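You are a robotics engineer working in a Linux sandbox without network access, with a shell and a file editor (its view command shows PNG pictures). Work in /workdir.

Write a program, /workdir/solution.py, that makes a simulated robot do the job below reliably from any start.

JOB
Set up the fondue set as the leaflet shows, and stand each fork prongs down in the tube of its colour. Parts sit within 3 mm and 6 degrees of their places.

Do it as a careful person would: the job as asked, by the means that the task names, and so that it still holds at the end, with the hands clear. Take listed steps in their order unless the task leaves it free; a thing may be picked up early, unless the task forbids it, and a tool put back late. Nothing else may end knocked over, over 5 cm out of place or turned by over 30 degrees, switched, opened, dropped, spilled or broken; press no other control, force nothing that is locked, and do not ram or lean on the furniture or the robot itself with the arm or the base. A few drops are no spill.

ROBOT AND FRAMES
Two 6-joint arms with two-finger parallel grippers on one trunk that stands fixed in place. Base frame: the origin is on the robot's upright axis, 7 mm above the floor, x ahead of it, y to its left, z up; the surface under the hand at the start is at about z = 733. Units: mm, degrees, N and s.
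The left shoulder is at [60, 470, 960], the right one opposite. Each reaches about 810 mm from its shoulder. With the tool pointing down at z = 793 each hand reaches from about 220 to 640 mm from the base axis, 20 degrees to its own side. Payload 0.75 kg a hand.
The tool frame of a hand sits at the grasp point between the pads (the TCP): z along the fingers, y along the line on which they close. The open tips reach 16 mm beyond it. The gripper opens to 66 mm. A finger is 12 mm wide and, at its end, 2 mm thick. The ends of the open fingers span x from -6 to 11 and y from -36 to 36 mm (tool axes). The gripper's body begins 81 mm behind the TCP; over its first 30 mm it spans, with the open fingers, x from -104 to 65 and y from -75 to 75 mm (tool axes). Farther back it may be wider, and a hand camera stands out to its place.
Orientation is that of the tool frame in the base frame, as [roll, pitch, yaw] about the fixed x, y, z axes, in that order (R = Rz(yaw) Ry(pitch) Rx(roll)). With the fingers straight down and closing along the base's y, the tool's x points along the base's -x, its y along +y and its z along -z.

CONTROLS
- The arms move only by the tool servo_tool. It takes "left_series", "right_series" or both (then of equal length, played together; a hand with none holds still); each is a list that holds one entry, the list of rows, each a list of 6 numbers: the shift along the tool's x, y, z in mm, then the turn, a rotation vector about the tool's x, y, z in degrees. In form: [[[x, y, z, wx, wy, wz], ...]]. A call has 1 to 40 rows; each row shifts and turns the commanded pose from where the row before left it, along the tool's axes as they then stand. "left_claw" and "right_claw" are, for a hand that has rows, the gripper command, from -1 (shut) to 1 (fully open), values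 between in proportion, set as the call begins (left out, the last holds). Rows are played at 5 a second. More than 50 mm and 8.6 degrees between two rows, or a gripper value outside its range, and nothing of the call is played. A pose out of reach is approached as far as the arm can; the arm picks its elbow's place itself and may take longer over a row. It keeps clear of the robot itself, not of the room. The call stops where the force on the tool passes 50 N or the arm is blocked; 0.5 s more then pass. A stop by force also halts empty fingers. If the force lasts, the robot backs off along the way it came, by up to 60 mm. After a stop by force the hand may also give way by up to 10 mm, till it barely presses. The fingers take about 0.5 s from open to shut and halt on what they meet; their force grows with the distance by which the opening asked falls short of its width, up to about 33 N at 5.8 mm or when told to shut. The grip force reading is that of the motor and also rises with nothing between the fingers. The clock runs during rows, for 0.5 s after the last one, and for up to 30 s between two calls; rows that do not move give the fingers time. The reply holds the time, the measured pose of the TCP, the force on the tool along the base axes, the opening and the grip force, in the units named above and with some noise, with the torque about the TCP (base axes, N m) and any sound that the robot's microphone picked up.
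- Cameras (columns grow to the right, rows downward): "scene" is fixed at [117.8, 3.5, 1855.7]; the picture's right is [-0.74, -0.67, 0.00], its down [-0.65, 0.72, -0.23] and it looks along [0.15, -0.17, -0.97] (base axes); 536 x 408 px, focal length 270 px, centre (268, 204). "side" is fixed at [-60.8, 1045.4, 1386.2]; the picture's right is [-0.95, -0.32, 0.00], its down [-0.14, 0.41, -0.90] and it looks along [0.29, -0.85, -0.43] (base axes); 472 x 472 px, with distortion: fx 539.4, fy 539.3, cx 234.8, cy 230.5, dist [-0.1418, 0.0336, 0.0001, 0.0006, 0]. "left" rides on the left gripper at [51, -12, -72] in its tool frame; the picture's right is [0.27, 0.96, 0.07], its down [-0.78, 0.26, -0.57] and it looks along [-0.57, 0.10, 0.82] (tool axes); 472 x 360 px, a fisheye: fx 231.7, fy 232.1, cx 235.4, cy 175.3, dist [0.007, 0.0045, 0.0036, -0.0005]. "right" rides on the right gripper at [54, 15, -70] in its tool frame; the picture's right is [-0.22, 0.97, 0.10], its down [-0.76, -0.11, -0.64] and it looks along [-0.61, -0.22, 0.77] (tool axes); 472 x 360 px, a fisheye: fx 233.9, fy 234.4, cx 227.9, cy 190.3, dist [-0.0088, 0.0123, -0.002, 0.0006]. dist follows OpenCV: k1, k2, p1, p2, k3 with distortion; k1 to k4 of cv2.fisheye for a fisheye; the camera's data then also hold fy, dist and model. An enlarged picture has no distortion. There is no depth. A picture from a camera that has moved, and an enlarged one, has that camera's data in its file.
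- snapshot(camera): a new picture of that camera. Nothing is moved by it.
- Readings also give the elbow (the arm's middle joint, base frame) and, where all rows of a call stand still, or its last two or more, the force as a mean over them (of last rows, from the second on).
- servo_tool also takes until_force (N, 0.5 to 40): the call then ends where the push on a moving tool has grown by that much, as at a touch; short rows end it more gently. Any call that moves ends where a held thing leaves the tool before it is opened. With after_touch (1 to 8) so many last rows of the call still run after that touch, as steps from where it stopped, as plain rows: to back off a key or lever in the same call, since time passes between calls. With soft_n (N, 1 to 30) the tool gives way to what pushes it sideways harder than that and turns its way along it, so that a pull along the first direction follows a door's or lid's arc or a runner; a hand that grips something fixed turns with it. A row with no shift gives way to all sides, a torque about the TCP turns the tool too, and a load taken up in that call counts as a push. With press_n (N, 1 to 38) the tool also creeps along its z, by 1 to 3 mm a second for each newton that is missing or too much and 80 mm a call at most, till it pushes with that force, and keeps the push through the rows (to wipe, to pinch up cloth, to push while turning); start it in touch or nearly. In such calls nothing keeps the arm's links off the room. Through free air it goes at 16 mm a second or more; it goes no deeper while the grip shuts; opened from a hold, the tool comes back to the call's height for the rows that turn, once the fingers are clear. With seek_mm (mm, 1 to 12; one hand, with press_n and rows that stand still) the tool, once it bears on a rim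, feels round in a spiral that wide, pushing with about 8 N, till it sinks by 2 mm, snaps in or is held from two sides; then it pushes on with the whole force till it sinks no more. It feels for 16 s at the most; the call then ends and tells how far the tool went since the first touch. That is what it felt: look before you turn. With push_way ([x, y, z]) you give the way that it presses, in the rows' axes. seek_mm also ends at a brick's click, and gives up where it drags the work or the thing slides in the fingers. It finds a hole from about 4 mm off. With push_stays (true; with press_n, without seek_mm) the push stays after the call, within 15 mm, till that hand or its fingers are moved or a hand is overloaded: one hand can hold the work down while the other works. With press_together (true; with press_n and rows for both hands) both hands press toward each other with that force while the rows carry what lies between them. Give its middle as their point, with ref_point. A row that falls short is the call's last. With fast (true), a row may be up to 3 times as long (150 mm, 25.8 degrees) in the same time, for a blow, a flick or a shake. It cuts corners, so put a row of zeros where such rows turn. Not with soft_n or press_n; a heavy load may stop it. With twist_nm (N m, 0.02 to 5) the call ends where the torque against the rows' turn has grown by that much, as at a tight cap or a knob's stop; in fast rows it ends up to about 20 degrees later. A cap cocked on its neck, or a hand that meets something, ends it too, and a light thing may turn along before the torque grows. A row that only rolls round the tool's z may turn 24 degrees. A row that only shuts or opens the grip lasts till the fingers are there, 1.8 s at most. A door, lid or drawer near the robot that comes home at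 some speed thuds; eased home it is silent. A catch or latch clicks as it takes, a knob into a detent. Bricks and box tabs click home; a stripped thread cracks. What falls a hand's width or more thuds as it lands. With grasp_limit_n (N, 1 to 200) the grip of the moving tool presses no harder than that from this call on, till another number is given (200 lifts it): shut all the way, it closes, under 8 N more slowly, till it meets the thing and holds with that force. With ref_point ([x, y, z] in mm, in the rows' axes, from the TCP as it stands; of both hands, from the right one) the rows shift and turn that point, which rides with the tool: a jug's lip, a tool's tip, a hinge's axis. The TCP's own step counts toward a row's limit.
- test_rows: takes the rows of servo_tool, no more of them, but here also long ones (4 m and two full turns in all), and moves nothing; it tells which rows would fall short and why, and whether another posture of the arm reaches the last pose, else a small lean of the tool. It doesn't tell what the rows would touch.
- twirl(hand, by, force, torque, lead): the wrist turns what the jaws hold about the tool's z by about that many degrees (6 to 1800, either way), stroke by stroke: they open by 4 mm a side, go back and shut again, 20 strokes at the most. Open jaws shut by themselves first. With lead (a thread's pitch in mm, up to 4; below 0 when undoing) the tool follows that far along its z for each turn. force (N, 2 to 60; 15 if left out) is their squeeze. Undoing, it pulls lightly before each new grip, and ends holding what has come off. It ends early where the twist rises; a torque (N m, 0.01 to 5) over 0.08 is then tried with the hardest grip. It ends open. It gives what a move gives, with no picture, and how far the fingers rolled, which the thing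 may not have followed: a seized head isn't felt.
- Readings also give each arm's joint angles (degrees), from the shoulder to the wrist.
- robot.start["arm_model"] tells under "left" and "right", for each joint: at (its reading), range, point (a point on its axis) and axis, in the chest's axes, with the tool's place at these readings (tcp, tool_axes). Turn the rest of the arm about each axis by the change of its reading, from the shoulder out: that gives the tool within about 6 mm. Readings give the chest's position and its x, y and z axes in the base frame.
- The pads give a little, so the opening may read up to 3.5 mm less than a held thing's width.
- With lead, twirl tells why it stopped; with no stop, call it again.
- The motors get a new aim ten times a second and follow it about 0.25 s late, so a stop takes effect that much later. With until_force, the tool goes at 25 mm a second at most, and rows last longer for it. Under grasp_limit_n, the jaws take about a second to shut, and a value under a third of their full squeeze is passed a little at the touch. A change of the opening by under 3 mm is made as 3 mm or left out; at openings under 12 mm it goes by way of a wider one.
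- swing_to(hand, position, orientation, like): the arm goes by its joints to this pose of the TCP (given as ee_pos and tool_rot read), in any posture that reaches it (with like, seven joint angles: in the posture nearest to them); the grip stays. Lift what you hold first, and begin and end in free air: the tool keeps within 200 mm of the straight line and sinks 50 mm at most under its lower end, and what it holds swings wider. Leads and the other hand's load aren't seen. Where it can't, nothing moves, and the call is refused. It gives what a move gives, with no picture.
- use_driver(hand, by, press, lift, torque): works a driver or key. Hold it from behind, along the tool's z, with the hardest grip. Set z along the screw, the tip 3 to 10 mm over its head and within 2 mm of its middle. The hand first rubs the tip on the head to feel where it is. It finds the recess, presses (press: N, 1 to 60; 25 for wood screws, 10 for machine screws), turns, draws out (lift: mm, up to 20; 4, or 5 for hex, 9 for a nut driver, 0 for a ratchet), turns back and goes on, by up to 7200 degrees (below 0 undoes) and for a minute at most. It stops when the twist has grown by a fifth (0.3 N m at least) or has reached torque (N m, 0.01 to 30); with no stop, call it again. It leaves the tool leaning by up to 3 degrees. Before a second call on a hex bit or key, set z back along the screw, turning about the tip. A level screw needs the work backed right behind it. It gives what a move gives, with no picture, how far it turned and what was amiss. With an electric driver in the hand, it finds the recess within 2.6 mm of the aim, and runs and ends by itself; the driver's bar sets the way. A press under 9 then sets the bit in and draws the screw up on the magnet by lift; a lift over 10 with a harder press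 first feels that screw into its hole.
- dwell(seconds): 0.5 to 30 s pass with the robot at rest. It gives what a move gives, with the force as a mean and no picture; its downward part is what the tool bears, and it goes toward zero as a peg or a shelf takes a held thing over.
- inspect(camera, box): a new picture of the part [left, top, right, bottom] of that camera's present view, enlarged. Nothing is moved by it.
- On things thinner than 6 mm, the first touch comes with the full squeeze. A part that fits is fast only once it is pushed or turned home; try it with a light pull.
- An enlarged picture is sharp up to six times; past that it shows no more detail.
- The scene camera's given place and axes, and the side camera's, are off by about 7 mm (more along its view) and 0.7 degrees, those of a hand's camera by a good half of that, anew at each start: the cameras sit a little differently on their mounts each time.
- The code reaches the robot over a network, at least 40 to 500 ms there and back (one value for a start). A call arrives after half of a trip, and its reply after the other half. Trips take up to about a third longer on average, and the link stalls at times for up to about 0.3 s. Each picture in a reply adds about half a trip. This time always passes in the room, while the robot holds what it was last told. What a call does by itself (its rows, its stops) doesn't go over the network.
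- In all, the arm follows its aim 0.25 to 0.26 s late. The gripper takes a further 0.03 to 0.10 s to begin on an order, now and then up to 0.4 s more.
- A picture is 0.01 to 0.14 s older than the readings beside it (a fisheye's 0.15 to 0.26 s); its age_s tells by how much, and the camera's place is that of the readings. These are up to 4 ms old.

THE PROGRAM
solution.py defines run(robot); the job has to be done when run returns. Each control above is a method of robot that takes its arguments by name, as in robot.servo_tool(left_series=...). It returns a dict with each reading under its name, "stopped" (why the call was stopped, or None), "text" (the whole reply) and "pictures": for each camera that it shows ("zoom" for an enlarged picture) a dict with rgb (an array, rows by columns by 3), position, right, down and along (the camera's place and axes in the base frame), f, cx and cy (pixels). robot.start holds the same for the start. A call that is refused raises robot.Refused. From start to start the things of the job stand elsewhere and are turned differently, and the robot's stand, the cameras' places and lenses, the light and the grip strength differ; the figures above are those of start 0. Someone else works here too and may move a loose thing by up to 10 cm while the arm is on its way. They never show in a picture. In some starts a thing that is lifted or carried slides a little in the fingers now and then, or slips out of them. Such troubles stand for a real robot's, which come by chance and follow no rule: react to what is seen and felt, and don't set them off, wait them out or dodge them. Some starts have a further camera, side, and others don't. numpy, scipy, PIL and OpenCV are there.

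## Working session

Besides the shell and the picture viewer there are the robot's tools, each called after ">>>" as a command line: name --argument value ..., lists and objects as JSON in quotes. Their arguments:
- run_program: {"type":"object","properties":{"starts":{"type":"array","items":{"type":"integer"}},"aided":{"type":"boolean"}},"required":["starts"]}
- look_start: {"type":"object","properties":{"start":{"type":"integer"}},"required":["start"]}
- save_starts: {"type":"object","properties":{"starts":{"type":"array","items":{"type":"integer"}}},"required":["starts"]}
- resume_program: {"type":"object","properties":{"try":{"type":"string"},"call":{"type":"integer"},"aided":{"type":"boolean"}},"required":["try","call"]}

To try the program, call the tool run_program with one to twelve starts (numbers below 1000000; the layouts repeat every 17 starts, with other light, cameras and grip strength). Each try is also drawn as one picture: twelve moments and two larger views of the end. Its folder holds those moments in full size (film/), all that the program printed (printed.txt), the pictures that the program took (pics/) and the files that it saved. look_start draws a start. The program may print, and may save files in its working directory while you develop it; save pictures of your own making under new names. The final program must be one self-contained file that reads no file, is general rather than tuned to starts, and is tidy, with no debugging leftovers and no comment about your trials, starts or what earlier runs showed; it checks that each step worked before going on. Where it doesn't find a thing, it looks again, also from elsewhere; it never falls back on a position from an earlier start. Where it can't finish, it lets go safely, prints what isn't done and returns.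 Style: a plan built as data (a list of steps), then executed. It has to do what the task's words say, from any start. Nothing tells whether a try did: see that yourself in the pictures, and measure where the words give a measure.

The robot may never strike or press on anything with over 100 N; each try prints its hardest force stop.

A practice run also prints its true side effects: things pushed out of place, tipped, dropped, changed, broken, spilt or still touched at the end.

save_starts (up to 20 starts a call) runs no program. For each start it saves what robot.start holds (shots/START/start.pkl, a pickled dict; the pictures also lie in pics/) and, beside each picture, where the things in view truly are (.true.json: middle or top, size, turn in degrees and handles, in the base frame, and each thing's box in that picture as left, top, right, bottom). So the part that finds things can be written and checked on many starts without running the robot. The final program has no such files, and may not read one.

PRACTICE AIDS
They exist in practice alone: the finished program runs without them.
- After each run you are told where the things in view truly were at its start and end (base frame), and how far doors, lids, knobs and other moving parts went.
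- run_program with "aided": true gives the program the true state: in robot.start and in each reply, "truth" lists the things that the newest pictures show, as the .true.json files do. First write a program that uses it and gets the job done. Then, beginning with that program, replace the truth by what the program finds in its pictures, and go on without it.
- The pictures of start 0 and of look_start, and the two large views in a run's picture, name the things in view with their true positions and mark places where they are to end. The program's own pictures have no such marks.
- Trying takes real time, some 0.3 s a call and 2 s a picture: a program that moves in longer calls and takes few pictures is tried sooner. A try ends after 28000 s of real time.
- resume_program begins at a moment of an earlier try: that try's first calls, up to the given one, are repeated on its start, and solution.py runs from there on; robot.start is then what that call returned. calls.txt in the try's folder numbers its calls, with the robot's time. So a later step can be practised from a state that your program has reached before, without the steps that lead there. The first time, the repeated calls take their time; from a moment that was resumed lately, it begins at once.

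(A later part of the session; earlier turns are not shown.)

```bash
cd /workdir && cat src/g_arm.py
```

```text
# ---------------------------------------------------------------------------
# The arms: kinematics, the shape of a hand, and moves that allow for soft joints
# ---------------------------------------------------------------------------

UPPER_ARM, UPPER_BEND, FOREARM, WRIST = 305.8, 11.27, 300.0, 199.7
JOINT_AXES = (2, 1, 1, 2, 1, 2)
JOINT_LIMITS = np.array([[-130, -65, 28, -160, 12, -166], [130, 66, 160, 160, 118, 166]])
JOINT_COMFORT = np.array([[-70, -35, 55, -70, 35, -115], [70, 52, 135, 70, 95, 115]])
TOLERANCES = np.array([0.5, 0.5, 0.8, 0.45, 0.45, 0.45])    # of a fine move, along and round the base axes

# By how many degrees the joints trail their commands.
DROOP = np.array([0, -0.11, 0, 0, 0, 0])
FRICTION = np.array([0.2, 0.51, 0.28, 0.1, 0.15, 0.15])
SAG = np.array([0, 0.145, 0.073, 0.55, 0.3, 0])             # for each N m of the arm's own weight
COMPLIANCE = np.array([0.7, 0.68, 0.5, 2.0, 0.6, 9.2])      # for each N m of a load


def chain(q):
    """The frames of the six joints and of the tool, from the shoulder."""
    links = (turn(2, q[0]), turn(1, q[1] + UPPER_BEND), shift(z=UPPER_ARM) @ turn(1, q[2] - UPPER_BEND),
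             shift(z=FOREARM) @ turn(2, q[3]), turn(1, q[4]), turn(2, q[5]), shift(z=WRIST))
    return np.array(list(itertools.accumulate(links, np.matmul)))


def solve(tools):
    """Joint angles for tool poses given from the shoulder; out of reach, the elbow is straight."""
    wrist = tools[..., :3, 3] - WRIST * tools[..., :3, 2]
    heading, out = np.arctan2(wrist[..., 1], wrist[..., 0]), np.hypot(wrist[..., 0], wrist[..., 1])
    cosine = np.clip(((wrist ** 2).sum(-1) - UPPER_ARM ** 2 - FOREARM ** 2) / (2 * UPPER_ARM * FOREARM), -1, 1)
    elbow = np.arccos(cosine)
    lean = np.arctan2(out, wrist[..., 2]) - np.arctan2(FOREARM * np.sin(elbow), UPPER_ARM + FOREARM * cosine)
    ahead = np.stack([np.cos(heading), np.sin(heading), 0 * heading], -1)
    c, s = np.cos(lean + elbow)[..., None], np.sin(lean + elbow)[..., None]
    m = np.stack([c * ahead - s * UP, np.cross(UP, ahead), s * ahead + c * UP], -2) @ tools[..., :3, :3]
    q = [heading, lean, elbow, np.arctan2(m[..., 1, 2], m[..., 0, 2]), np.arccos(np.clip(m[..., 2, 2], -1, 1)),
         np.arctan2(m[..., 2, 1], -m[..., 2, 0])]
    return np.degrees(np.stack(q, -1)) + [0, -UPPER_BEND, UPPER_BEND, 0, 0, 0]


def strain(q, slack=0.0):
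    """Zero in easy postures, 4 for each joint at its limit, and infinite beyond that and the slack."""
    over = np.maximum((q[..., None, :] - JOINT_COMFORT) / (JOINT_LIMITS - JOINT_COMFORT), 0).max(-2)
    allowed = ((q >= JOINT_LIMITS[0] - slack) & (q <= JOINT_LIMITS[1] + slack)).all(-1)
    return np.where(allowed, 4 * (over ** 2).sum(-1), np.inf)


def burden(q):
    """Zero until the arm stretches so far that its shoulder has little strength left for a load."""
    elbow = UPPER_ARM * np.sin(np.radians(q[..., 1] + UPPER_BEND))
    wrist = elbow + FOREARM * np.sin(np.radians(q[..., 1] + q[..., 2]))
    return np.maximum(0.0081 * elbow + 0.0108 * wrist - 7, 0) ** 4


def torques(frames, point, mass, joints=6):
    """The torques with which the first joints bear a mass at a point."""
    levers = (np.cross(point - frames[:6, :3, 3], UP) * frames[range(6), :3, JOINT_AXES]).sum(1)
    return 0.00981 * mass * levers * (np.arange(6) < joints)


HAND_BODY = (Wedge((-76, -22, 35, -75, 75), (-101, -22, 35, -75, 75)),
             Wedge((-101, -36, 30, -30, 30), (-150, -32, 30, -30, 30)),
             Wedge((-81, -110, -36, -28, 28), (-140, -110, -36, -28, 28)),
             Wedge((-62, 35, 68, -30, 30), (-105, 35, 72, -30, 30)))
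ARM_RADIUS = 45.0
HAND = Shape(*HAND_BODY, Round(HERE, -WRIST - 30, -150, ARM_RADIUS))
LINK = Shape(Round(HERE, -FOREARM - 40, 0, ARM_RADIUS))
MOUNT = Shape(Block((-300, -640, 700), (180, 640, 831)), *[Round(shift(60, y), 831, 1000, 80) for y in (-470, 470)])


def finger_wedges(opening, tip, root, edges=()):
    """The two fingers between a section at their tip and one further back."""
    return [Wedge(*[(z, x0, x1, sign * (opening / 2 + y0), sign * (opening / 2 + y1))
                    for z, x0, x1, y0, y1 in (tip, root)], edges) for sign in (-1, 1)]


def seen_fingers(opening):
    """The fingers' ends as the camera on the same hand sees their edges."""
    return Shape(*finger_wedges(opening, (14.94, -1.24, 8.81, -0.16, 1.48), (-30, -18, 17.5, 4.54, 21.6),
                                ((0, 4), (1, 5), (2, 6), (0, 1))))


@functools.lru_cache(None)
def whole_fingers(opening):
    middle = (-30, -18, 21, 3.5, 21.6)
    return Shape(*finger_wedges(opening, (FINGER_TIP, -2.7, 8.7, 0, 1.8), middle),
                 *finger_wedges(opening, middle, (-76, -25, 30, 4, 25)))


@functools.lru_cache(None)
def hand_points(opening):
    """Points on a hand, each with the room that it should be given."""
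    solids = whole_fingers(opening).solids
    points = np.vstack([solid.surface(7 if solid in solids[:2] else 17) for solid in solids + HAND_BODY])
    return points, np.clip(0.15 * (FINGER_TIP - 8 - points[:, 2]), 0, 6)


class Trouble(Exception):
    """A step didn't go as planned."""


class NoWay(Trouble):
    """An arm can't get somewhere, and hasn't moved."""


class Friction:
    """For each joint, a filter of the middle and the half width of its lag, beyond what the model gives."""

    def __init__(self):
        self.mean, self.covariance = np.zeros((6, 2)), np.tile(np.diag([0.15, 0.1]) ** 2, (6, 1, 1))

    def loosen(self, middle, width):
        self.covariance[:, 0, 0] += np.square(middle)
        self.covariance[:, 1, 1] += np.square(width)

    def lag(self, slack):
        return self.mean[:, 0] + slack * self.mean[:, 1]

    def spill(self, slack):
        return self.covariance[:, 0] + slack[:, None] * self.covariance[:, 1]

    def variance(self, slack):
        return (self.spill(slack) * np.c_[np.ones(6), slack]).sum(1)

    def learn(self, slack, miss, noise):
        spill = self.spill(slack)
        gain = spill * ((np.abs(slack) > 0.9) / (self.variance(slack) + noise ** 2))[:, None]
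        self.mean += gain * miss[:, None]
        self.covariance -= gain[:, :, None] * spill[:, None]


class Arm:
    """One arm. As a frame, it is the tool's pose by the joint readings and their believed offsets."""

    def __init__(self, robot, belief, side):
        self.robot, self.belief, self.side = robot, belief, side
        self.sign = 1 if side == "left" else -1
        self.shoulder = shift(60, 470 * self.sign, 960)
        self.base = Frame(belief, None, self.shoulder, loose((8, 8, 2.5, 0.15, 0.15, 0.15)))
        self.offsets = belief.allot(6)
        belief.fade(self.offsets, np.diag([1.2, 0.5, 0.5, 3, 3, 3.5]) ** 2)
        self.wobble = loose((0.25, 0.25, 0.25, 0.08, 0.08, 0.08))
        self.hand = Frame(belief, self, HERE, self.wobble)
        self.joints, self.opening, self.claw, self.held, self.mass = np.zeros(6), WIDEST, WIDEST, None, 0.0
        self.note(robot.start)
        self.lens = robot.start["pictures"][side]
        mount = inverse(self.shoulder @ chain(self.joints)[-1]) @ camera_pose(self.lens)
        self.camera = Frame(belief, self.hand, mount, loose((3, 3, 5, 0.5, 0.5, 0.5)))
        self.command, self.slack, self.friction = self.joints.copy(), np.zeros(6), Friction()
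        self.parked = False
        self.haste = 1.0            # the share of its full speed at which it travels
        self.source = None          # the frame in which, and the pose at which, it took up what it holds
        self.ceiling = -np.inf      # the height from which the hand came straight down to where it is

    def note(self, reply):
        """Takes the readings out of a reply."""
        rotation = Rotation.from_euler("xyz", reply[self.side + "_tool_rot"], degrees=True).as_matrix()
        self.note_tool(pose(reply[self.side + "_ee_pos"], rotation))
        self.opening = reply[self.side + "_opening"]

    def note_tool(self, tool):
        joints = solve(inverse(self.shoulder) @ tool)
        self.belief.fade(self.hand.index, self.wobble, math.exp(-norm(joints - self.joints) / 20))
        self.joints = joints

    def frames(self):
        return self.base.pose @ chain(self.joints + self.belief.mean[self.offsets])

    @property
    def pose(self):
        return self.frames()[-1]

    @property
    def empty(self):
        """Whether the fingers have shut on nothing."""
        return self.opening < 1.2

    @property
    def pace(self):
        """The millimetres that it travels in a row."""
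        return 36 * self.haste / (1 + 0.3 * bool(self.held) + 5 * self.mass)

    def slopes(self):
        slopes = self.base.slopes()
        slopes[:, self.offsets] = np.transpose([adjoint(f)[:, 3 + k] for f, k in zip(self.frames(), JOINT_AXES)])
        return slopes

    def joints_for(self, tools):
        """The readings at which the hand truly has these poses."""
        return solve(inverse(self.base.pose) @ tools @ inverse(self.hand.local)) - self.belief.mean[self.offsets]

    def tool_at(self, joints):
        return self.base.pose @ chain(joints + self.belief.mean[self.offsets])[-1] @ self.hand.local

    def links_at(self, tools):
        """Points along the middle of the forearm and the wrist, for these poses of the hand."""
        heading, lean = np.radians(self.joints_for(tools)[..., :2] + [0, UPPER_BEND]).T
        elbows = self.shoulder[:3, 3] + UPPER_ARM * np.c_[np.sin(lean) * np.cos(heading),
                                                          np.sin(lean) * np.sin(heading), np.cos(lean)]
        wrists = tools[:, :3, 3] - WRIST * tools[:, :3, 2]
        return np.concatenate([np.linspace(elbows, wrists, 10, axis=1), (wrists + 35 * tools[:, :3, 2])[:, None]], 1)

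    def body(self):
        """The fingers, the hand and the forearm, as shapes with their poses."""
        return [(whole_fingers(round(self.opening)), self.hand.pose), (HAND, self.hand.pose), (LINK, self.frames()[3])]

    def claim(self):
        """The room that the other arm leaves to this one: with a load, it may still go up or down."""
        heights = (-90, -45, 0, 45) if self.held else (0,)
        return [(shape, shift(z=z) @ place) for shape, place in self.body() for z in heights]

    def fisheye(self, points):
        """The pixels of the hand's camera at which points of the base frame show."""
        seen = apply(inverse(self.camera.pose), points)
        angle = np.arctan2(np.hypot(seen[:, 0], seen[:, 1]), seen[:, 2])
        return unit(seen[:, :2]) * angle[:, None] * self.lens["f"] + [self.lens["cx"], self.lens["cy"]]

    def faces(self, points):
        """Which points, given in the tool's frame, lie in the field of the hand's camera."""
        pixels, size = self.fisheye(apply(self.hand.pose, points)), self.lens["rgb"].shape[1::-1]
        return ((pixels > 50) & (pixels < np.subtract(size, 50))).all(1)

    def lag(self, q, slack):
        """How far the command stands ahead of joints that are pushed forward (slack 1), back (-1) or not at all."""
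        frames = chain(q)
        elbow, wrist, tool = frames[2, :3, 3], frames[4, :3, 3], frames[-1]
        own = (torques(frames, elbow / 2, 0.8, 2) + torques(frames, (elbow + wrist) / 2, 1.1, 3)
               + torques(frames, wrist + 90 * tool[:3, 2], 1.0))
        load = torques(frames, apply(tool @ self.held.local, self.held.shape.middle), self.mass) if self.held else 0
        friction = FRICTION + 0.07 * abs(own) + 0.3 * COMPLIANCE * abs(load)
        return DROOP + SAG * own + COMPLIANCE * load + slack * friction + self.friction.lag(slack)

    def load(self, mass):
        """Tells the arm what it bears from now on."""
        before, self.mass = self.lag(self.joints, self.slack), mass
        change = self.lag(self.joints, self.slack) - before
        self.friction.loosen(0.4 * change, 0.1 * change)

    def swing(self, tool):
        """Goes by the joints to a pose as the readings give it."""
        q = solve(inverse(self.shoulder) @ tool)
        like = np.insert(q * [-self.sign, 1, 1, -self.sign, 1, -self.sign], 2, 0)
        angles = Rotation.from_matrix(tool[:3, :3]).as_euler("xyz", degrees=True)
        reply = self.robot.swing_to(hand=self.side, position=tool[:3, 3].tolist(), orientation=angles.tolist(),
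                                    like=like.tolist())
        self.command, self.slack, self.friction = q, np.sign(q - self.joints), Friction()
        self.note(reply)

    def play(self, commands, **options):
        """Sends joint commands as rows; a long step between two of them is split."""
        tools = [chain(self.command)[-1]]
        for before, after in zip([self.command, *commands], commands):
            distance, angle = gap(tools[-1], chain(after)[-1])
            count = int(max(distance / 45, angle / 7.5)) + 1
            tools += [chain(q)[-1] for q in np.linspace(before, after, count + 1)[1:]]
        rows = [unstep(inverse(a) @ b).tolist() for a, b in zip(tools, tools[1:])]
        options[self.side + "_claw"] = 2 * self.claw / WIDEST - 1
        for first in range(0, len(rows), 40):
            reply = self.robot.servo_tool(**{self.side + "_series": [rows[first:first + 40]]}, **options)
            self.note(reply)
            if reply["stopped"]:
                self.command, self.slack = self.joints + self.lag(self.joints, np.zeros(6)), np.zeros(6)
                self.friction.loosen(0.5, 0)
                self.haste = 0.7
                raise Trouble(f"the {self.side} arm was stopped ({reply['stopped']})")
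        self.command = commands[-1]
        if self.held and self.empty:
            raise Trouble(f"the {self.held.name} has left the {self.side} hand")

    def follow(self, path, free=True):
        """Moves through joint readings, one for each row; in free air, this teaches the joints' friction."""
        slacks = np.clip(np.diff([self.joints, *path], axis=0) / 0.02, -1, 1)
        commands = [q + self.lag(q, slack) for q, slack in zip(path, slacks)]
        if np.abs(slacks[0] - self.slack)[:3].max() > 0.6:
            commands.insert(0, self.joints + self.lag(self.joints, 0.8 * slacks[0]))
        far = 1 - math.exp(-norm(path[-1] - self.joints) / 30)
        self.friction.loosen(0.04 + 0.1 * far, 0.01 + 0.03 * far)
        self.parked = False
        self.play(commands)
        self.slack = slacks[-1]
        if free:
            self.friction.learn(self.slack, self.command - self.joints - self.lag(self.joints, self.slack),
                                0.12 + 0.15 * far)

    def straight(self, tool, pace=12.0):
        """Moves the hand straight to a pose, by about so many millimetres a row."""
        start = self.hand.pose
        distance, angle = gap(start, tool)
        shares = eased(int(max(distance / pace, angle / 3)) + 1)
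        path = self.joints_for(np.array([blend(start, tool, share) for share in shares]))
        if np.isinf(strain(path, 7)).any():
            raise Trouble(f"the {self.side} arm can't go straight there")
        self.follow(path)

    def creep(self, tool, point, prices, free):
        """A short move that brings a point of the hand to its place. The three large joints never stop
        just where they should, so each one moves only if that is worth its price."""
        wanted, spot = self.joints_for(tool) - self.joints, apply(self.hand.pose, point)
        effects = np.transpose([np.r_[np.radians(np.cross(f[:3, k], spot - f[:3, 3])), f[:3, k]]
                                for f, k in zip(self.frames(), JOINT_AXES)]) / TOLERANCES[:, None]
        options = []
        for moving in itertools.product((False, True), repeat=3):
            used, change = np.array([*moving, True, True, True]), np.zeros(6)
            change[used] = np.linalg.lstsq(effects[:, used], effects @ wanted, rcond=None)[0]
            options.append((norm(effects @ (change - wanted)) ** 2 + np.dot(moving, prices), moving, change))
        change = min(options, key=lambda option: option[:2])[2]
        self.follow(self.joints + eased(int(gap(self.hand.pose, tool)[0] / 3) + 1)[:, None] * change, free)

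    def offset(self, tool, point):
        """How far a point of the hand is from where it would be at this pose."""
        return apply(self.hand.pose, point) - apply(tool, point)

    def hover(self, tool, point, height, tolerance, rounds=8, free=True):
        """Comes to rest at a height over a pose, within the tolerance sideways."""
        for prices in np.outer(1.3 ** np.arange(rounds), (1.8, 1.0, 3.0)):
            off = self.offset(tool, point)
            way = off[2] - height
            if norm(off[:2]) < tolerance and abs(way) < 1.5 and gap(self.hand.pose, tool)[1] < 0.6 + 0.6 * tolerance:
                break
            short = way if abs(way) < 1.2 else 0.15 * way * (way > 10)
            self.creep(shift(z=height + short) @ tool, point, prices, free)

    def sink(self, tool, point, floor=0.0):
        """Goes down to a height over a pose, or until it bears lightly on something; returns the height."""
        height, stalls, stride = self.offset(tool, point)[2], 0, 4.5
        while height > floor + 0.9 and stalls < 2:
            aim = max(height - stride, floor) - 2.5 * stalls
            self.creep(shift(z=aim) @ tool, point, (9, 0, 18), False)
            before, height = height, self.offset(tool, point)[2]
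            if before - height < 0.3 * (before - aim):
                stalls += 1
            else:
                stalls, stride = 0, min(stride + 1.5, 10)
        return height

    def grip(self, opening, rows=3, **options):
        self.claw = float(np.clip(opening, 0, WIDEST))
        self.play([self.command] * rows, **options)


def eased(count):
    """Shares of a way, one for each row, that begin and end gently."""
    if count < 3:
        return np.arange(1, count + 1) / count
    speeds = np.minimum(np.minimum(np.arange(count + 2), np.arange(count + 2)[::-1]) + 0.6, 2.6)
    return np.cumsum(speeds) / speeds.sum()
```

```bash
cd /workdir && cat src/f_top.py src/h_world.py
```

```text
# ---------------------------------------------------------------------------
# The table from above: where each kind of thing may lie
# ---------------------------------------------------------------------------

AREA = np.array([[130.0, -740.0], [820.0, 600.0]])      # the part of the table that the arms reach
DOWNWARD = turn(0, 180)


def tile_boxes(picture, height):
    """Boxes of the overhead picture that cover the table at about a pixel per millimetre."""
    grid = np.stack(np.meshgrid(*(np.arange(a, b + 1, 30) for a, b in AREA.T), [height]), -1).reshape(-1, 3)
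    seen, whole = apply(inverse(camera_pose(picture)), grid), Image(picture)
    pixels = whole.pixels(seen)
    pixels = pixels[whole.contains(pixels, 0)]
    size = whole.size * max(1 / 5.5, whole.f / np.median(seen[:, 2]))
    low, high = pixels.min(0), pixels.max(0)
    counts = np.ceil((high - low - 0.06 * size) / (0.94 * size)).astype(int)
    corners = itertools.product(*map(np.linspace, low, high - size, counts))
    return [[*map(float, corner), *map(float, corner + size)] for corner in map(np.array, corners)
            if (np.abs(pixels - corner - size / 2) < 0.47 * size).all(1).any()]


def join_tiles(whole, tiles, eye, height):
    """One picture from the place of the camera that looks straight down."""
    f, (x, y) = eye[2, 3] - height, eye[:2, 3]
    cx, cy = x - AREA[0, 0], AREA[1, 1] - y
    size = (int(AREA[1, 0] - AREA[0, 0]) + 360, int(AREA[1, 1] - AREA[0, 1]))
    turned = pose(rotation=eye[:3, :3].T @ DOWNWARD[:3, :3])
    rays = turned[:3, :3] @ np.linalg.inv([[f, 0, cx - 0.5], [0, f, cy - 0.5], [0, 0, 1]])
    total = np.full((size[1], size[0], 4), 1e-9, np.float32)
    for picture in [whole, *tiles]:
        rows, columns = (np.minimum(np.arange(n), np.arange(n)[::-1]) for n in picture["rgb"].shape[:2])
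        weight = np.clip((np.minimum.outer(rows, columns) - 1) / 12, 0, 1) * (1e-4 if picture is whole else 1)
        lens = np.array([[picture["f"], 0, picture["cx"] - 0.5], [0, picture["f"], picture["cy"] - 0.5], [0, 0, 1]])
        layers = np.dstack([picture["rgb"] * weight[..., None], weight]).astype(np.float32)
        total += cv2.warpPerspective(layers, lens @ rays, size, flags=cv2.INTER_LINEAR | cv2.WARP_INVERSE_MAP)
    rgb = np.clip(total[..., :3] / total[..., 3:] + 0.5, 0, 255).astype(np.uint8)
    return Image(dict(rgb=rgb, f=f, cx=cx, cy=cy), turned)


class TopSearch:
    """Slides and turns the level edges of a shape over the table, each at its own height."""

    def __init__(self, image):
        self.image, self.maps = image, edge_maps(image.smooth(0.9), 2)
        self.corner = shift(AREA[0, 0], AREA[1, 1]) @ DOWNWARD
        self.size = tuple(((AREA[1] - AREA[0] + [100, 0]) // 2).astype(int).tolist())
        self.cells = apply(self.corner, np.stack(np.meshgrid(*map(np.arange, self.size), [0]), -1)[:, :, 0] * 2)

    def level_maps(self, table, height):
        plane = (table @ shift(z=height) @ self.corner)[:3, [0, 1, 3]] * [2, 2, 1]
        lens = np.c_[np.eye(2) * self.image.f, self.image.centre] / 2
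        warp, size = np.r_[lens, [UP]] @ plane, (self.size[0] + 80, self.size[1])
        return [cv2.warpPerspective(m, warp, size, flags=cv2.INTER_LINEAR | cv2.WARP_INVERSE_MAP) for m in self.maps]

    @staticmethod
    def template(shape, rest):
        """The level edges that show from above; short edges get more than their share of the points."""
        back = inverse(rest)
        eyes = [apply(back, polar(r, a, 5000)[:3, 3]) for r, a in ((1, 0), (900, 10), (900, 130), (900, 250))]
        points, tangents, numbers = shape.outline(eyes[0], 1.5)
        keep = ~np.any([shape.hides(points, eye) for eye in eyes], 0) & (np.abs(tangents @ rest[2, :3]) < 0.3)
        shares = np.cumsum(keep / np.sqrt(np.bincount(numbers)[numbers]))
        chosen = np.searchsorted(shares, spread(keep.sum(), 2.0) * shares[-1])
        return apply(rest, points[chosen]), tangents[chosen] @ rest[:3, :3].T

    def candidates(self, table, kind, rest, yaws, weights, count):
        """The best poses on the table (given in the picture's axes), with a weight for each place of the anchor."""
        points, tangents = self.template(kind.shape, rest)
        levels = np.round(points[:, 2] / 7)
        groups = [(levels == n, self.level_maps(table, points[levels == n, 2].mean())) for n in np.unique(levels)]
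        anchor = apply(rest, kind.anchor)
        best, best_yaw = np.zeros(weights.shape, np.float32), np.zeros(weights.shape)
        for yaw in yaws:
            spin = (DOWNWARD @ turn(2, yaw))[:3, :3]
            pixels, normals = (points - anchor) @ spin[:2].T, tangents @ spin[[1, 0]].T * [-1, 1]
            response = sum(match_edges(maps, pixels[g], normals[g], 0, self.size) * np.float32(g.mean())
                           for g, maps in groups)
            best_yaw[response > best] = yaw
            best = np.maximum(best, response)
        return [flat(*self.cells[peak], best_yaw[peak]) @ shift(*-anchor[:2]) @ rest
                for peak, value in peaks(best * weights, count, 5) if value > 0.1]


def chroma(tones):
    return np.stack([tones[..., 0] - tones[..., 1], (tones[..., 0] + tones[..., 1]) / 2 - tones[..., 2]], -1)


def likeness(tones, grey, colour):
    """From 0 to 1, how much more these tones resemble a colour than the other colours, wood or grey."""
    references = np.array([COLOURS[colour], *(v for k, v in COLOURS.items() if k != colour), (0.18, 0.4), (0, 0)])
    distances = ((chroma(tones - grey)[..., None, :] - references) ** 2).sum(-1)
    shares = np.exp((distances.min(-1, keepdims=True) - distances) / 0.06)
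    return shares[..., 0] / shares.sum(-1)


# ---------------------------------------------------------------------------
# The world: all things, and looking at them
# ---------------------------------------------------------------------------

@dataclass
class Shot:
    """A picture, the frame of its camera, and the arm that carries the camera."""
    image: Image
    camera: Frame
    arm: Arm = None

    @property
    def back(self):
        """The base frame in the picture's axes."""
        return inverse(self.camera.pose @ self.image.turned)


def upright_at(place, point):
    """Level axes at a point of a thing that has this pose, in the thing's own frame."""
    return inverse(place) @ shift(*apply(place, point))


class World:
    def __init__(self, robot):
        self.robot, self.belief = robot, Belief()
        self.table = Frame(self.belief, None, shift(z=733), loose((0, 0, 8, 0.03, 0.03, 0)))
        self.overview = robot.start["pictures"]["scene"]
        self.overhead = Frame(self.belief, None, camera_pose(self.overview), loose((7, 7, 12, 0.7, 0.7, 0.7)))
        self.arms = [Arm(robot, self.belief, side) for side in ("right", "left")]
        self.things = [Thing(self.belief, kind) for kind in (SLAB, LEAFLET, POT, RING, REST, BLOCK, COVER, CUP, TIN)]
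        (self.slab, self.leaflet, self.pot, self.ring, self.rest, self.block,
         self.cover, self.cup, self.tin) = self.things
        self.forks = [Thing(self.belief, FORK, colour) for colour in COLOURS]
        self.legs = [Thing(self.belief, LEG) for _ in SOCKETS]
        self.things += self.forks + self.legs

    def others(self, thing=None):
        return [other for other in self.things if other.located and other is not thing]

    def other_arm(self, arm):
        return next(other for other in self.arms if other is not arm)

    def screens(self, shot, thing):
        """All that may hide a thing in a picture."""
        back = shot.back
        screens = [(other.shape, back @ other.pose, 0.8) for other in self.others(thing)]
        for arm in self.arms:
            if arm is shot.arm:
                screens.append((whole_fingers(round(arm.opening)), back @ arm.hand.pose, 0.5))
            elif not arm.parked:
                screens += [(shape, back @ place, 2.0) for shape, place in arm.body()]
        return screens

    def absorb(self, shot, thing, fit):
        self.belief.absorb(thing, shot.camera, shot.image.turned @ fit.at, fit.information, fit.pull)

    def measure(self, shot, thing, jolt=None, news=True, margin=0.04):
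        """Fits a thing to a picture; a jolt is how it may have been shifted, which has to fit better by a margin.
        A good fit is taken in if it shows such a shift, or if the view is a new one."""
        screens, expected = self.screens(shot, thing), shot.back @ thing.pose
        covariance = self.belief.doubt(thing, shot.camera)

        def best_fit(doubt):
            return max((Sighting(shot.image, shape, screens).fit(expected, doubt)
                        for shape in (thing.shape, *thing.kind.variants)), key=lambda fit: fit.score)

        fit = best_fit(covariance)
        if jolt is not None:
            shifted = best_fit(covariance + jolt)
            margin += 25 / max(shifted.length, 1) if thing is self.slab else 0
            if shifted.good and shifted.score > fit.score + margin and shifted.length > max(0.6 * fit.length, 25):
                thing.loosen(jolt)
                fit, news, covariance = shifted, True, covariance + jolt
        if fit.good and thing.kind.has_handle:
            # A round body fits however it is turned, so its handle is sought to both sides.
            sighting, twist = Sighting(shot.image, thing.shape, screens), loose((0, 0, 0, 0, 0, 8))
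            turned = max((sighting.settle(fit.at @ turn(2, angle), expected, covariance + twist, 2.5)
                          for angle in (-12, -8, -4, 4, 8, 12)), key=lambda fit: fit.score)
            if (turned.score - fit.score) * fit.length > 15 and turned.length > fit.length - 15:
                thing.loosen(twist)
                fit, news = turned, True
        if fit.good and news:
            self.absorb(shot, thing, fit)
        return fit

    def shots(self, arm, points, most=2, widest=220):
        """Enlarged pictures from a hand's camera that cover the points."""
        size, pixels = np.array(arm.lens["rgb"].shape[1::-1]), arm.fisheye(points)
        pixels = pixels[((pixels > 0) & (pixels < size)).all(1) & (np.linalg.norm(pixels - size / 2, axis=1) < 215)]
        groups = [pixels] if len(pixels) else []
        while 0 < len(groups) < most and np.ptp(groups[0], axis=0).max() > widest:
            along = groups[0][:, np.ptp(groups[0], axis=0).argmax()]
            first = along < (along.min() + along.max()) / 2
            groups = sorted([groups[0][first], groups[0][~first], *groups[1:]], key=lambda g: -np.ptp(g, axis=0).max())
        found = []
        for group in groups:
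            half = np.clip(np.ptp(group, axis=0).max() / 2 + 12, 50, widest / 2 + 20)
            middle = np.clip((group.min(0) + group.max(0)) / 2, half, size - half)
            found.append(self.enlarge(arm, [*(middle - half), *(middle + half)]))
        return found

    def zoom(self, arm, box):
        picture = self.robot.inspect(camera=arm.side, box=[float(side) for side in box])["pictures"]["zoom"]
        arm.note_tool(camera_pose(picture) @ inverse(arm.camera.nominal))
        return picture

    def enlarge(self, arm, box):
        return Shot(Image(self.zoom(arm, box)), arm.camera, arm)

    def look(self, arm, points, things, most=2):
        """Measures things (each with its jolt) round the points; returns the most telling fit of each."""
        shots = self.shots(arm, points, most)
        return {thing: max([self.measure(shot, thing, jolt) for shot in shots] or [Fit(HERE)],
                           key=lambda fit: (fit.good, fit.length)) for thing, jolt in things}

    def top_shot(self):
        """The table from the overhead camera."""
        height = self.table.pose[2, 3]
        whole = self.robot.snapshot(camera="scene")["pictures"]["scene"]
        tiles = [self.robot.inspect(camera="scene", box=box)["pictures"]["zoom"] for box in tile_boxes(whole, height)]
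        return Shot(join_tiles(whole, tiles, self.overhead.pose, height), self.overhead)

    def top_shot_by(self, arm):
        """The table as far as a hand's camera sees it."""
        size = np.array(arm.lens["rgb"].shape[1::-1])
        corners = [size * (x, y) for x in (0.08, 0.44) for y in (0.03, 0.49)]
        tiles = [self.zoom(arm, [*corner, *(corner + 0.48 * size)]) for corner in corners]
        return Shot(join_tiles(tiles[0], tiles[1:], arm.camera.pose, self.table.pose[2, 3]), arm.camera, arm)

    def still_there(self, thing):
        fit = self.measure(self.top_shot(), thing, news=False)
        return fit.good or fit.hidden

    def survey(self):
        """Checks from above that the things are where they are believed to be, and searches for the others."""
        shot = self.top_shot()
        for thing in self.others():
            fit = self.measure(shot, thing, news=False)
            if thing.parent is self.table or thing.parent is self.slab and fit.length > 600:
                fit = self.measure(shot, thing, self.nudge(thing), False, 0.2 if thing.seated else 0.06)
            gone = thing.parent is self.table and not (fit.good or fit.hidden)
            if gone or thing.misses_at(thing.pose) > 1:
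                thing.parent = None
        self.search(shot, self.things)
        return shot

    def search(self, shot, things):
        lost = [thing for thing in things if thing.parent is None]
        search = TopSearch(shot.image) if lost else None
        for thing in lost:
            if thing.kind is LEG and self.block.located and not thing.missed:
                thing.put(self.block, BLOCK_HOLES[self.legs.index(thing)], loose((0.4, 0.4, 0.3, 1, 1, 0)))
            else:
                self.find(shot, search, thing)

    def nudge(self, thing, distance=5.0, angle=5.0):
        """The covariance of a push along the table."""
        lying = tilt_of(thing.pose) > 45
        return loose((distance, distance, 0, 0, 0, angle if thing.kind.period or lying else 0),
                     upright_at(thing.pose, thing.shape.middle * lying))

    def grey(self, shot):
        """The tone of the slab's top."""
        spots = [[x, y, 15] for x in range(30, 90, 10) for y in range(-80, 81, 10)]
        tones = shot.image.colours(apply(shot.back @ self.slab.pose, spots)) if self.slab.located else []
        return np.median(tones, 0) if len(tones) else np.zeros(3)

    def weights(self, shot, search, thing):
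        """How likely it is, from what else lies there and from the colour, that the anchor is over each cell."""
        cells = search.cells.reshape(-1, 3)
        weights = np.ones(len(cells))
        if thing is self.rest:
            weights *= np.linalg.norm(cells - self.ring.local[:3, 3], axis=1) < 30 if self.ring.located else 0
        else:
            eye = inverse(shot.back)[:3, 3]
            for other in self.others(thing):
                back = inverse(other.pose)
                covered = other.shape.hides(apply(back @ self.table.pose, cells), apply(back, eye), 0.0)
                weights[covered] *= 0.6 if other in (self.slab, self.rest) else 0.2
        if thing is self.leaflet and self.slab.located:
            weights *= cells[:, 0] > self.slab.local[0, 3] - 50
        if thing.colour:
            pixels = shot.image.pixels(apply(shot.back @ self.table.pose, search.cells + [0, 0, 12]))
            tones = cv2.remap(shot.image.smooth(1.5), pixels.astype(np.float32), None, cv2.INTER_LINEAR)
            weights *= likeness(tones, self.grey(shot), thing.colour).ravel()
        return weights.reshape(search.cells.shape[:2])

    def find(self, shot, search, thing):
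        """Searches the table for a thing and gives it its place."""
        kind, table = thing.kind, shot.back @ self.table.pose
        sighting = Sighting(shot.image, thing.shape, self.screens(shot, thing))
        weights = self.weights(shot, search, thing)
        pitch, fits = max(2.0, 170 / (kind.shape.radius + norm(kind.anchor - kind.shape.middle))), []
        for rest in kind.rests:
            period = kind.period if tilt_of(rest) < 45 else 360
            yaws = yaw_of(thing.local) + np.arange(-period / 2, period / 2 or 1, pitch)
            if kind is LEAFLET:
                yaws = np.arange(-135, -45, pitch)
            for place in search.candidates(table, kind, rest, yaws, weights, 4):
                sigma = (25 if kind is LEAFLET else 2.5, 2.5, 8, 0.5, 0.5, pitch if period else 0)
                about = HERE if kind is LEAFLET else upright_at(place, kind.anchor)
                fits.append((sighting.fit(table @ place, loose(sigma, about)), place, period))
        for fit, place, _ in fits:
            fit.score *= 0.8 ** thing.misses_at(self.table.pose @ place) * (fit.length > 1.5 * kind.shape.radius)
        fit, place, period = max(fits, key=lambda entry: entry[0].score, default=(Fit(HERE), HERE, 0))
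        if fit.good:
            lifted, sigma = self.footing(thing, place)
            thing.put(self.table, lifted, loose((40, 40, *sigma, 20 if period else 0), upright_at(place, kind.anchor)))
            self.absorb(shot, thing, fit)

    def footing(self, thing, place):
        """The pose of a thing on what lies under it, and the doubt about its height and its tilt."""
        if thing is self.leaflet:
            return place, (3, 2, 2)
        if thing is self.ring and (not self.rest.located or gap(self.rest.local, place)[0] < 25):
            return shift(z=12) @ place, (0.3, 0.2, 0.2)
        points = apply(self.table.pose @ place, thing.kind.points)
        touched = [other for other in self.others(thing) if thing.kind.grasps
                   and other.shape.distance(apply(inverse(other.pose), points)).min() < -4]
        return (shift(z=10) @ place, (8, 8, 8)) if touched else (place, (0.2, 0.15, 0.15))

    def tube_colours(self, shot):
        """The tube that belongs to each colour."""
        rim = [polar(8.2, angle, 72)[:3, 3] for angle in range(0, 360, 20)]
        tones = [shot.image.colours(apply(shot.back @ self.slab.pose @ tube, rim)) for tube in TUBES]
        shades = np.array([chroma(np.median(t, 0) - self.grey(shot)) if len(t) else np.zeros(2) for t in tones])
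        order = max(itertools.permutations(range(len(TUBES))),
                    key=lambda order: (shades[list(order)] * list(COLOURS.values())).sum())
        return {colour: TUBES[k] for colour, k in zip(COLOURS, order)}
```

```bash
cd /workdir && cat src/i_plan.py src/k_main.py
```

```text
# ---------------------------------------------------------------------------
# Planning: grasps, places to set a thing down, routes and viewpoints
# ---------------------------------------------------------------------------

AMPLE = 45.0        # more room than this doesn't count
HOVER = 45.0        # how high over a grasp the hand comes and goes
RELEASE = 12.0      # how far the fingers open to let go
ELBOW_ROOM = 12.0   # how much more room the other arm is given than things are


def room(obstacles, points, radii=0.0):
    """For each row of points, the least room between them and the obstacles (shapes with their poses)."""
    spots, radii = points.reshape(-1, 3), np.broadcast_to(radii, points.shape[:-1]).ravel()
    least, columns = np.full(len(spots), AMPLE), np.ascontiguousarray(spots.T)
    for shape, place in obstacles:
        corners, near = apply(place, shape.corners), np.ones(len(spots), bool)
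        for values, low, high in zip(columns, corners.min(0) - AMPLE, corners.max(0) + AMPLE):
            near &= (values + radii > low) & (values - radii < high)
        if near.any():
            least[near] = np.minimum(least[near], shape.distance(apply(inverse(place), spots[near])) - radii[near])
    return least.reshape(points.shape[:-1]).min(-1)


def crowding(spare):
    return 2.5 * (1 - np.minimum(spare / 14, 1)) ** 2


def carried(poses, points):
    """The points as they lie for each of the poses."""
    return points @ poses[:, :3, :3].transpose(0, 2, 1) + poses[:, None, :3, 3]


@dataclass
class Move:
    """One pick and place. The thing is gripped as if it were turned by spin, which leaves it as it was."""
    cost: float
    arm: Arm
    grasp: Grasp
    spin: np.ndarray
    spot: np.ndarray        # where it is set down for another grasp, if it can't go to its place at once


class Planner:
    def __init__(self, world):
        self.world = world
        self.ground = None

    def mark_ground(self):
        """Notes the outline round the things as they first lie: within it there is surely table."""
        points = np.vstack([apply(inverse(self.world.table.pose) @ thing.pose, thing.kind.points)
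                            for thing in self.world.others() if thing is not self.world.leaflet])
        self.ground = cv2.convexHull(points[:, :2].astype(np.float32))

    def obstacles(self, apart=None):
        return [(thing.shape, thing.pose) for thing in self.world.others(apart)]

    def clearance(self, arm, tools, opening, apart=None, load=None):
        """The room that the arm, with a load at its pose in the hand, has to things and to the table."""
        points, radii = hand_points(round(opening))
        if load:
            points = np.vstack([points, apply(load.local, load.kind.points)])
            radii = np.pad(radii, (0, len(load.kind.points)))
        points, links = carried(tools, points), arm.links_at(tools)
        things, other = self.obstacles(apart), self.world.other_arm(arm).claim()
        around = np.min([room(things + [(MOUNT, HERE)], points, radii), room(things, links, ARM_RADIUS),
                         room(other, points, radii + ELBOW_ROOM), room(other, links, ARM_RADIUS + ELBOW_ROOM)], 0)
        return around, (points[..., 2] - radii).min(1) - self.world.table.pose[2, 3]

    @staticmethod
    def effort(arm, tools, rise, mass, slack=0.0):
        """The strain at poses of the tool and at a height over them; fingers that don't close level add to it."""
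        low, high = arm.joints_for(tools), arm.joints_for(shift(z=rise) @ tools)
        return (np.maximum(strain(low, slack), strain(high, slack + 2))
                + 30 * mass * burden(low) + 15 * tools[..., 2, 1] ** 2)

    def grasp_costs(self, arm, thing, place, costs, rise=HOVER):
        """Adds to the cost of each grasp its least cost at a place; also gives the spins with that cost."""
        kind = thing.kind
        tools = place @ kind.turns[:, None] @ kind.grips
        costs = costs + self.effort(arm, tools, rise, kind.mass)
        costs[costs > np.sort(costs, 0)[:12][-1]] = np.inf
        openings = np.array([grasp.opening for grasp in kind.grasps])
        for opening in np.unique(openings):
            chosen = np.isfinite(costs) & (openings == opening)
            if chosen.any():
                around, over = self.clearance(arm, tools[chosen], opening, thing)
                around = np.minimum(around, self.clearance(arm, shift(z=rise) @ tools[chosen], opening, thing)[0] - 5)
                points, radii = hand_points(round(opening))
                own = room([(kind.shape, place)], carried(tools[chosen], points), radii)
                costs[chosen] += np.where((around > 0.2) & (over > -2) & (own > 1), crowding(around), np.inf)
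        return costs.min(0), kind.turns[costs.argmin(0)]

    @staticmethod
    def blindness(arm, kind):
        """For each grasp, a cost for how little of the held part the hand's camera sees."""
        places = np.linalg.inv(kind.grips)
        if kind.slender:
            return 25.0 * ~arm.faces(places[:, :3, 3])
        eye = arm.camera.local[:3, 3]
        shares = np.array([(arm.faces(points) & ~whole_fingers(round(grasp.width)).hides(points, eye)).mean()
                           for grasp, points in zip(kind.grasps, carried(places, thin_out(kind.points, 10)))])
        return 4 * (1 - shares / shares.max()) ** 2

    def move_for(self, thing, target, rise, shunned=()):
        """The best way to bring a thing to its target, or else to a place from which that can be done."""
        kind, picks, puts, moves = thing.kind, {}, {}, []
        own = np.array([grasp.cost + 1.5 * sum(grasp is other for other in shunned) for grasp in kind.grasps])
        for arm in self.world.arms:
            picks[arm] = self.grasp_costs(arm, thing, thing.pose, own)
            puts[arm] = self.grasp_costs(arm, thing, target, self.blindness(arm, kind), rise)[0]
            moves.append(self.cheapest(arm, kind, picks[arm][0] + puts[arm], picks[arm][1]))
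        if min(move.cost for move in moves) > 6:
            starts, ends = {arm: picks[arm][0] for arm in picks}, {arm: puts[arm] + own for arm in puts}
            for spot in self.spots(thing, starts, ends):
                onward = 4 + min(self.grasp_costs(arm, thing, spot, ends[arm])[0].min() for arm in ends)
                moves += [self.cheapest(arm, kind, self.grasp_costs(arm, thing, spot, costs + onward)[0], spins, spot)
                          for arm, (costs, spins) in picks.items()]
        best = min(moves, key=lambda move: move.cost)
        if np.isinf(best.cost):
            raise Trouble(f"there is no way to grip the {thing.name} and to put it in its place")
        return best

    @staticmethod
    def cheapest(arm, kind, costs, spins, spot=None):
        k = np.argmin(costs)
        return Move(costs[k], arm, kind.grasps[k], spins[k], spot)

    def free_places(self, thing):
        """Poses in which a thing can be set down on the table, and a cost for how tight each one is."""
        kind, rest = thing.kind, thing.kind.rests[0]
        period, middle = kind.period if tilt_of(rest) < 45 else 360, apply(rest, kind.shape.middle)
        corners, width = self.ground[:, 0], np.ptp(apply(rest, kind.points)[:, :2], axis=0).min()
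        grid = map(np.arange, corners.min(0), corners.max(0), (15 if width > 50 else 25, 25))
        places = np.array([self.world.table.pose @ flat(x, y, 0, yaw) @ shift(*-middle[:2]) @ rest
                           for x, y in itertools.product(*grid)
                           if cv2.pointPolygonTest(self.ground, (float(x), float(y)), True) > 0.12 * width + 8
                           for yaw in np.arange(0, period or 1, 20)])
        outline = carried(places, thin_out(kind.points, 15))
        space = room(self.obstacles(thing) + [(MOUNT, HERE)], outline)
        inward = unit(np.diff(corners, axis=0, append=corners[:1])[:, ::-1] * [-1, 1])
        overhang = np.maximum((corners * inward).sum(1) - outline[..., :2] @ inward.T, 0).max((1, 2))
        keep = (space > 12) & (overhang < 0.3 * width + 4)
        return places[keep], (2 * (1 - space / AMPLE) ** 2 + (overhang / 35) ** 2)[keep]

    def spots(self, thing, *moves, count=8):
        """Free places that promise easy moves, each move given as the costs of the grasps for each arm."""
        kind, (places, bounds) = thing.kind, self.free_places(thing)
        grips = kind.turns[:, None] @ kind.grips
        lying = kind.rests[0] @ grips
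        spins, grasps = np.nonzero((lying[..., 2, 2] < -0.3) & (np.abs(lying[..., 2, 1]) < 0.1))
        for move in moves:
            least = np.full(len(places), np.inf)
            for arm, costs in move.items():
                usable = np.isin(grasps, np.argsort(costs)[:min(16, np.isfinite(costs).sum())])
                for spin, grasp in zip(spins[usable], grasps[usable]):
                    efforts = self.effort(arm, places @ grips[spin, grasp], HOVER, kind.mass)
                    least = np.minimum(least, costs[grasp] + efforts)
            bounds += least
        chosen = []
        for k in np.argsort(bounds)[:np.isfinite(bounds).sum()]:
            if len(chosen) < count and all(sum(gap(places[k], other)) > 45 for other in chosen):
                chosen.append(places[k])
        return chosen

    def place_for(self, arm, places, rise, costs=0.0):
        """The place, among these, to which the hand best brings what it holds."""
        tools = places @ inverse(arm.held.local)
        costs = costs + self.effort(arm, tools, rise, arm.held.kind.mass, 4)
        best = np.argsort(costs)[:min(80, np.isfinite(costs).sum())]
        if len(best):
            around, over = self.clearance(arm, tools[best], min(arm.opening + RELEASE, WIDEST), arm.held)
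            costs = np.where((around > -3) & (over > -14), costs[best] + crowding(around) - np.minimum(over, 0) / 3,
                             np.inf)
            if np.isfinite(costs.min()):
                return places[best[costs.argmin()]]
        raise Trouble(f"the {arm.held.name} can't be put down the way it is held")

    @staticmethod
    def ways(arm, goal, shares):
        """Rows of poses from the hand to the goal: by the joints, or for a level load turning about the upright."""
        start = arm.hand.pose
        path = arm.joints + shares[:, None] * (arm.joints_for(goal) - arm.joints)
        found = [np.array([arm.tool_at(q) for q in path])]
        if arm.held and arm.held.kind.level:
            x, y, z = (np.array([start[:3, 3], goal[:3, 3]]) - arm.shoulder[:3, 3]).T
            first, last = np.c_[np.hypot(x, y), np.degrees(np.arctan2(y, x)), z]
            twist = yaw_of(goal @ inverse(start))
            for angle in (twist - math.copysign(360, twist), twist):
                found.insert(0, np.array([
                    pose((arm.shoulder @ polar(*(first + share * (last - first))))[:3, 3],
                         (turn(2, share * angle) @ blend(start, turn(2, -twist) @ goal, share))[:3, :3])
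                    for share in shares]))
        return found

    def doubt(self, arm):
        """By how many millimetres the hand may be off against the things."""
        return math.sqrt(np.trace(self.world.belief.doubt(arm.hand, self.world.slab)[:3, :3]))

    def route(self, arm, goal):
        """Joint readings, one for each row, that lead the hand and its load to the goal with room to spare."""
        steps, wanted, tried = np.linspace(0, 1, 31), min(20 + 1.5 * self.doubt(arm), AMPLE - 1), []
        for way in self.ways(arm, goal, steps ** 2 * (3 - 2 * steps)):
            outward = unit((way[:, :3, 3] - arm.shoulder[:3, 3]) * [1, 1, 0])
            for rise, draw in sorted(itertools.product((0, 25, 55, 95, 150, 220), (0, 60, 140)), key=sum):
                tools = way.copy()
                tools[:, :3, 3] += np.sin(np.pi * steps)[:, None] * (rise * UP - draw * outward)
                path = arm.joints_for(tools)
                if np.isinf(strain(path[1:], 6)).any() or np.abs(np.diff(path, axis=0)).max() > 30:
                    continue
                spare = np.minimum(*self.clearance(arm, tools, max(arm.opening, arm.claw), arm.held, arm.held))
                away = np.linalg.norm(tools[:, None, :3, 3] - tools[[0, -1], :3, 3], axis=2)
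                need = np.minimum((spare[[0, -1]] - 1.5 + 0.25 * away).min(1), wanted)
                if (spare >= need).all():
                    return self.paced(arm, tools, path)
                tried.append(((spare - np.minimum(need, 6)).min(), len(tried), tools, path))
        if not tried or max(tried)[0] < 0:
            raise NoWay(f"the {arm.side} arm finds no free way")
        return self.paced(arm, *max(tried)[2:])

    @staticmethod
    def paced(arm, tools, path):
        gaps = np.array([gap(a, b) for a, b in zip(tools, tools[1:])])
        efforts = np.max([gaps[:, 0], 5.5 * gaps[:, 1], 4.5 * np.abs(np.diff(path, axis=0)).max(1)], 0) / arm.pace
        marks = np.r_[0, np.cumsum(efforts + 1e-6)]
        return np.transpose([np.interp(eased(int(marks[-1]) + 1) * marks[-1], marks, q) for q in path.T])

    def viewpoints(self, arm, points, distances, seen_from=(), apart=None):
        """Poses of the hand, the best first, from which its camera sees the points, unlike those it has had."""
        aim = shift(*points.mean(0))
        tools = np.array([aim @ turn(2, heading) @ turn(1, 180 - lean) @ turn(2, roll) @ shift(20, 0, -distance)
                          for lean in (10, 25, 40, 55, 68) for heading in range(0, 360, 20)
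                          for roll in range(-120, 121, 40) for distance in distances])
        joints = arm.joints_for(tools)
        costs = strain(joints) + np.abs(joints - arm.joints).max(1) / 150
        costs += np.linalg.norm(tools[:, :3, 3] - aim[:3, 3], axis=1) / 150
        for other in seen_from:
            costs += 4 * np.exp(-np.linalg.norm((joints - other) * [1, 1, 1, 1, 1.5, 0.6], axis=1) / 50)
        best = np.argsort(costs)[:min(150, np.isfinite(costs).sum())]
        if not len(best):
            return []
        spare = np.minimum(*self.clearance(arm, shift(z=-1.5 * self.doubt(arm)) @ tools[best], arm.claw))
        best, obstacles = best[spare > 30][:60], self.obstacles(apart) + self.world.other_arm(arm).body()
        for k in best:
            eye = (tools[k] @ arm.camera.local)[:3, 3]
            hidden = [shape.hides(apply(inverse(at), points), apply(inverse(at), eye)) for shape, at in obstacles]
            costs[k] += 8 * np.any(hidden, 0).mean()
        return tools[best[np.argsort(costs[best])]]


# ---------------------------------------------------------------------------
# The plan, and carrying it out
# ---------------------------------------------------------------------------

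TRIES = 6


def make_plan(world, tubes):
    """The steps of the leaflet. Sockets and tubes are filled from the far side to the near one."""
    def farness(place):
        return -norm((world.slab.pose @ place)[:2, 3] - world.arms[0].shoulder[:2, 3])

    seat = SEAT @ FLOOR
    cup = Step("set the burner cup in its seat", [world.cup], seat @ turn(2, -15), 6, 1)
    tin = Step("put the fuel tin in the cup", [world.tin], seat @ shift(z=4), 18, 2, (cup,), allowed=(4.5, 6))
    cover = Step("put the cover on the burner", [world.cover], seat @ flat(0, 0, 22, 15), 10, 3, (cup, tin))
    legs = [Step("stand a leg in its socket", world.legs, socket @ FLOOR, 23, 4, allowed=(7, 12))
            for socket in sorted(SOCKETS, key=farness)]
    ring = Step("set the iron ring on the legs", [world.ring], seat @ shift(z=80), 9, 5, tuple(legs), (cover,),
                allowed=(3, 4))
    pot = Step("set the caquelon on the ring", [world.pot], seat @ shift(z=85), 7, 6, (ring,))
    forks = [Step(f"stand the {fork.name} in its tube", [fork], tubes[fork.colour] @ FLOOR, 70, 7,
                  play=3.0, allowed=(25, 20))
             for fork in sorted(world.forks, key=lambda fork: farness(tubes[fork.colour]))]
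    return [cup, tin, cover, *legs, ring, pot, *forks]


def attempt(worker, action, *arguments):
    """The result of an action, or None after a trouble, from which the worker then recovers."""
    troubles = (Trouble, worker.robot.Refused, np.linalg.LinAlgError)
    try:
        return action(*arguments)
    except troubles as trouble:
        print(f"Trouble: {trouble}.")
    for remedy in (worker.recover, worker.recover, worker.recover, worker.retreat):
        with contextlib.suppress(*troubles):
            remedy()
            break
    return None


def judge(plan):
    """A step is done if its part is in its place. One that is only just within its limits
    is done anew while tries are left and nothing rests on it."""
    for step in plan:
        if step.part and not step.part.seated:
            step.part = None
        covered = any(later.part and step in later.guides + later.after for later in plan)
        step.done = bool(step.part) and (covered or step.tries == TRIES or step.passes())


def next_step(plan):
    ready = [step for step in plan
             if not step.done and step.tries < TRIES and all(other.done for other in step.guides + step.after)]
    return min(ready, key=lambda step: (step.stage, step.tries // 2), default=None)


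def run(robot):
    worker = Worker(robot)
    tubes = next(filter(None, (attempt(worker, worker.prepare) for _ in range(TRIES))), None)
    if not tubes:
        print("Not done: everything, since the slab wasn't found.")
        return
    plan = make_plan(worker.world, tubes)
    while step := next_step(plan):
        step.tries += 1
        attempt(worker, worker.install, step)
        attempt(worker, worker.look_over)
        judge(plan)
    undone = [step.text for step in plan if not step.part or step.error() > 1]
    print("Not done: " + "; ".join(undone) + "." if undone else "The fondue set is set up.")
```

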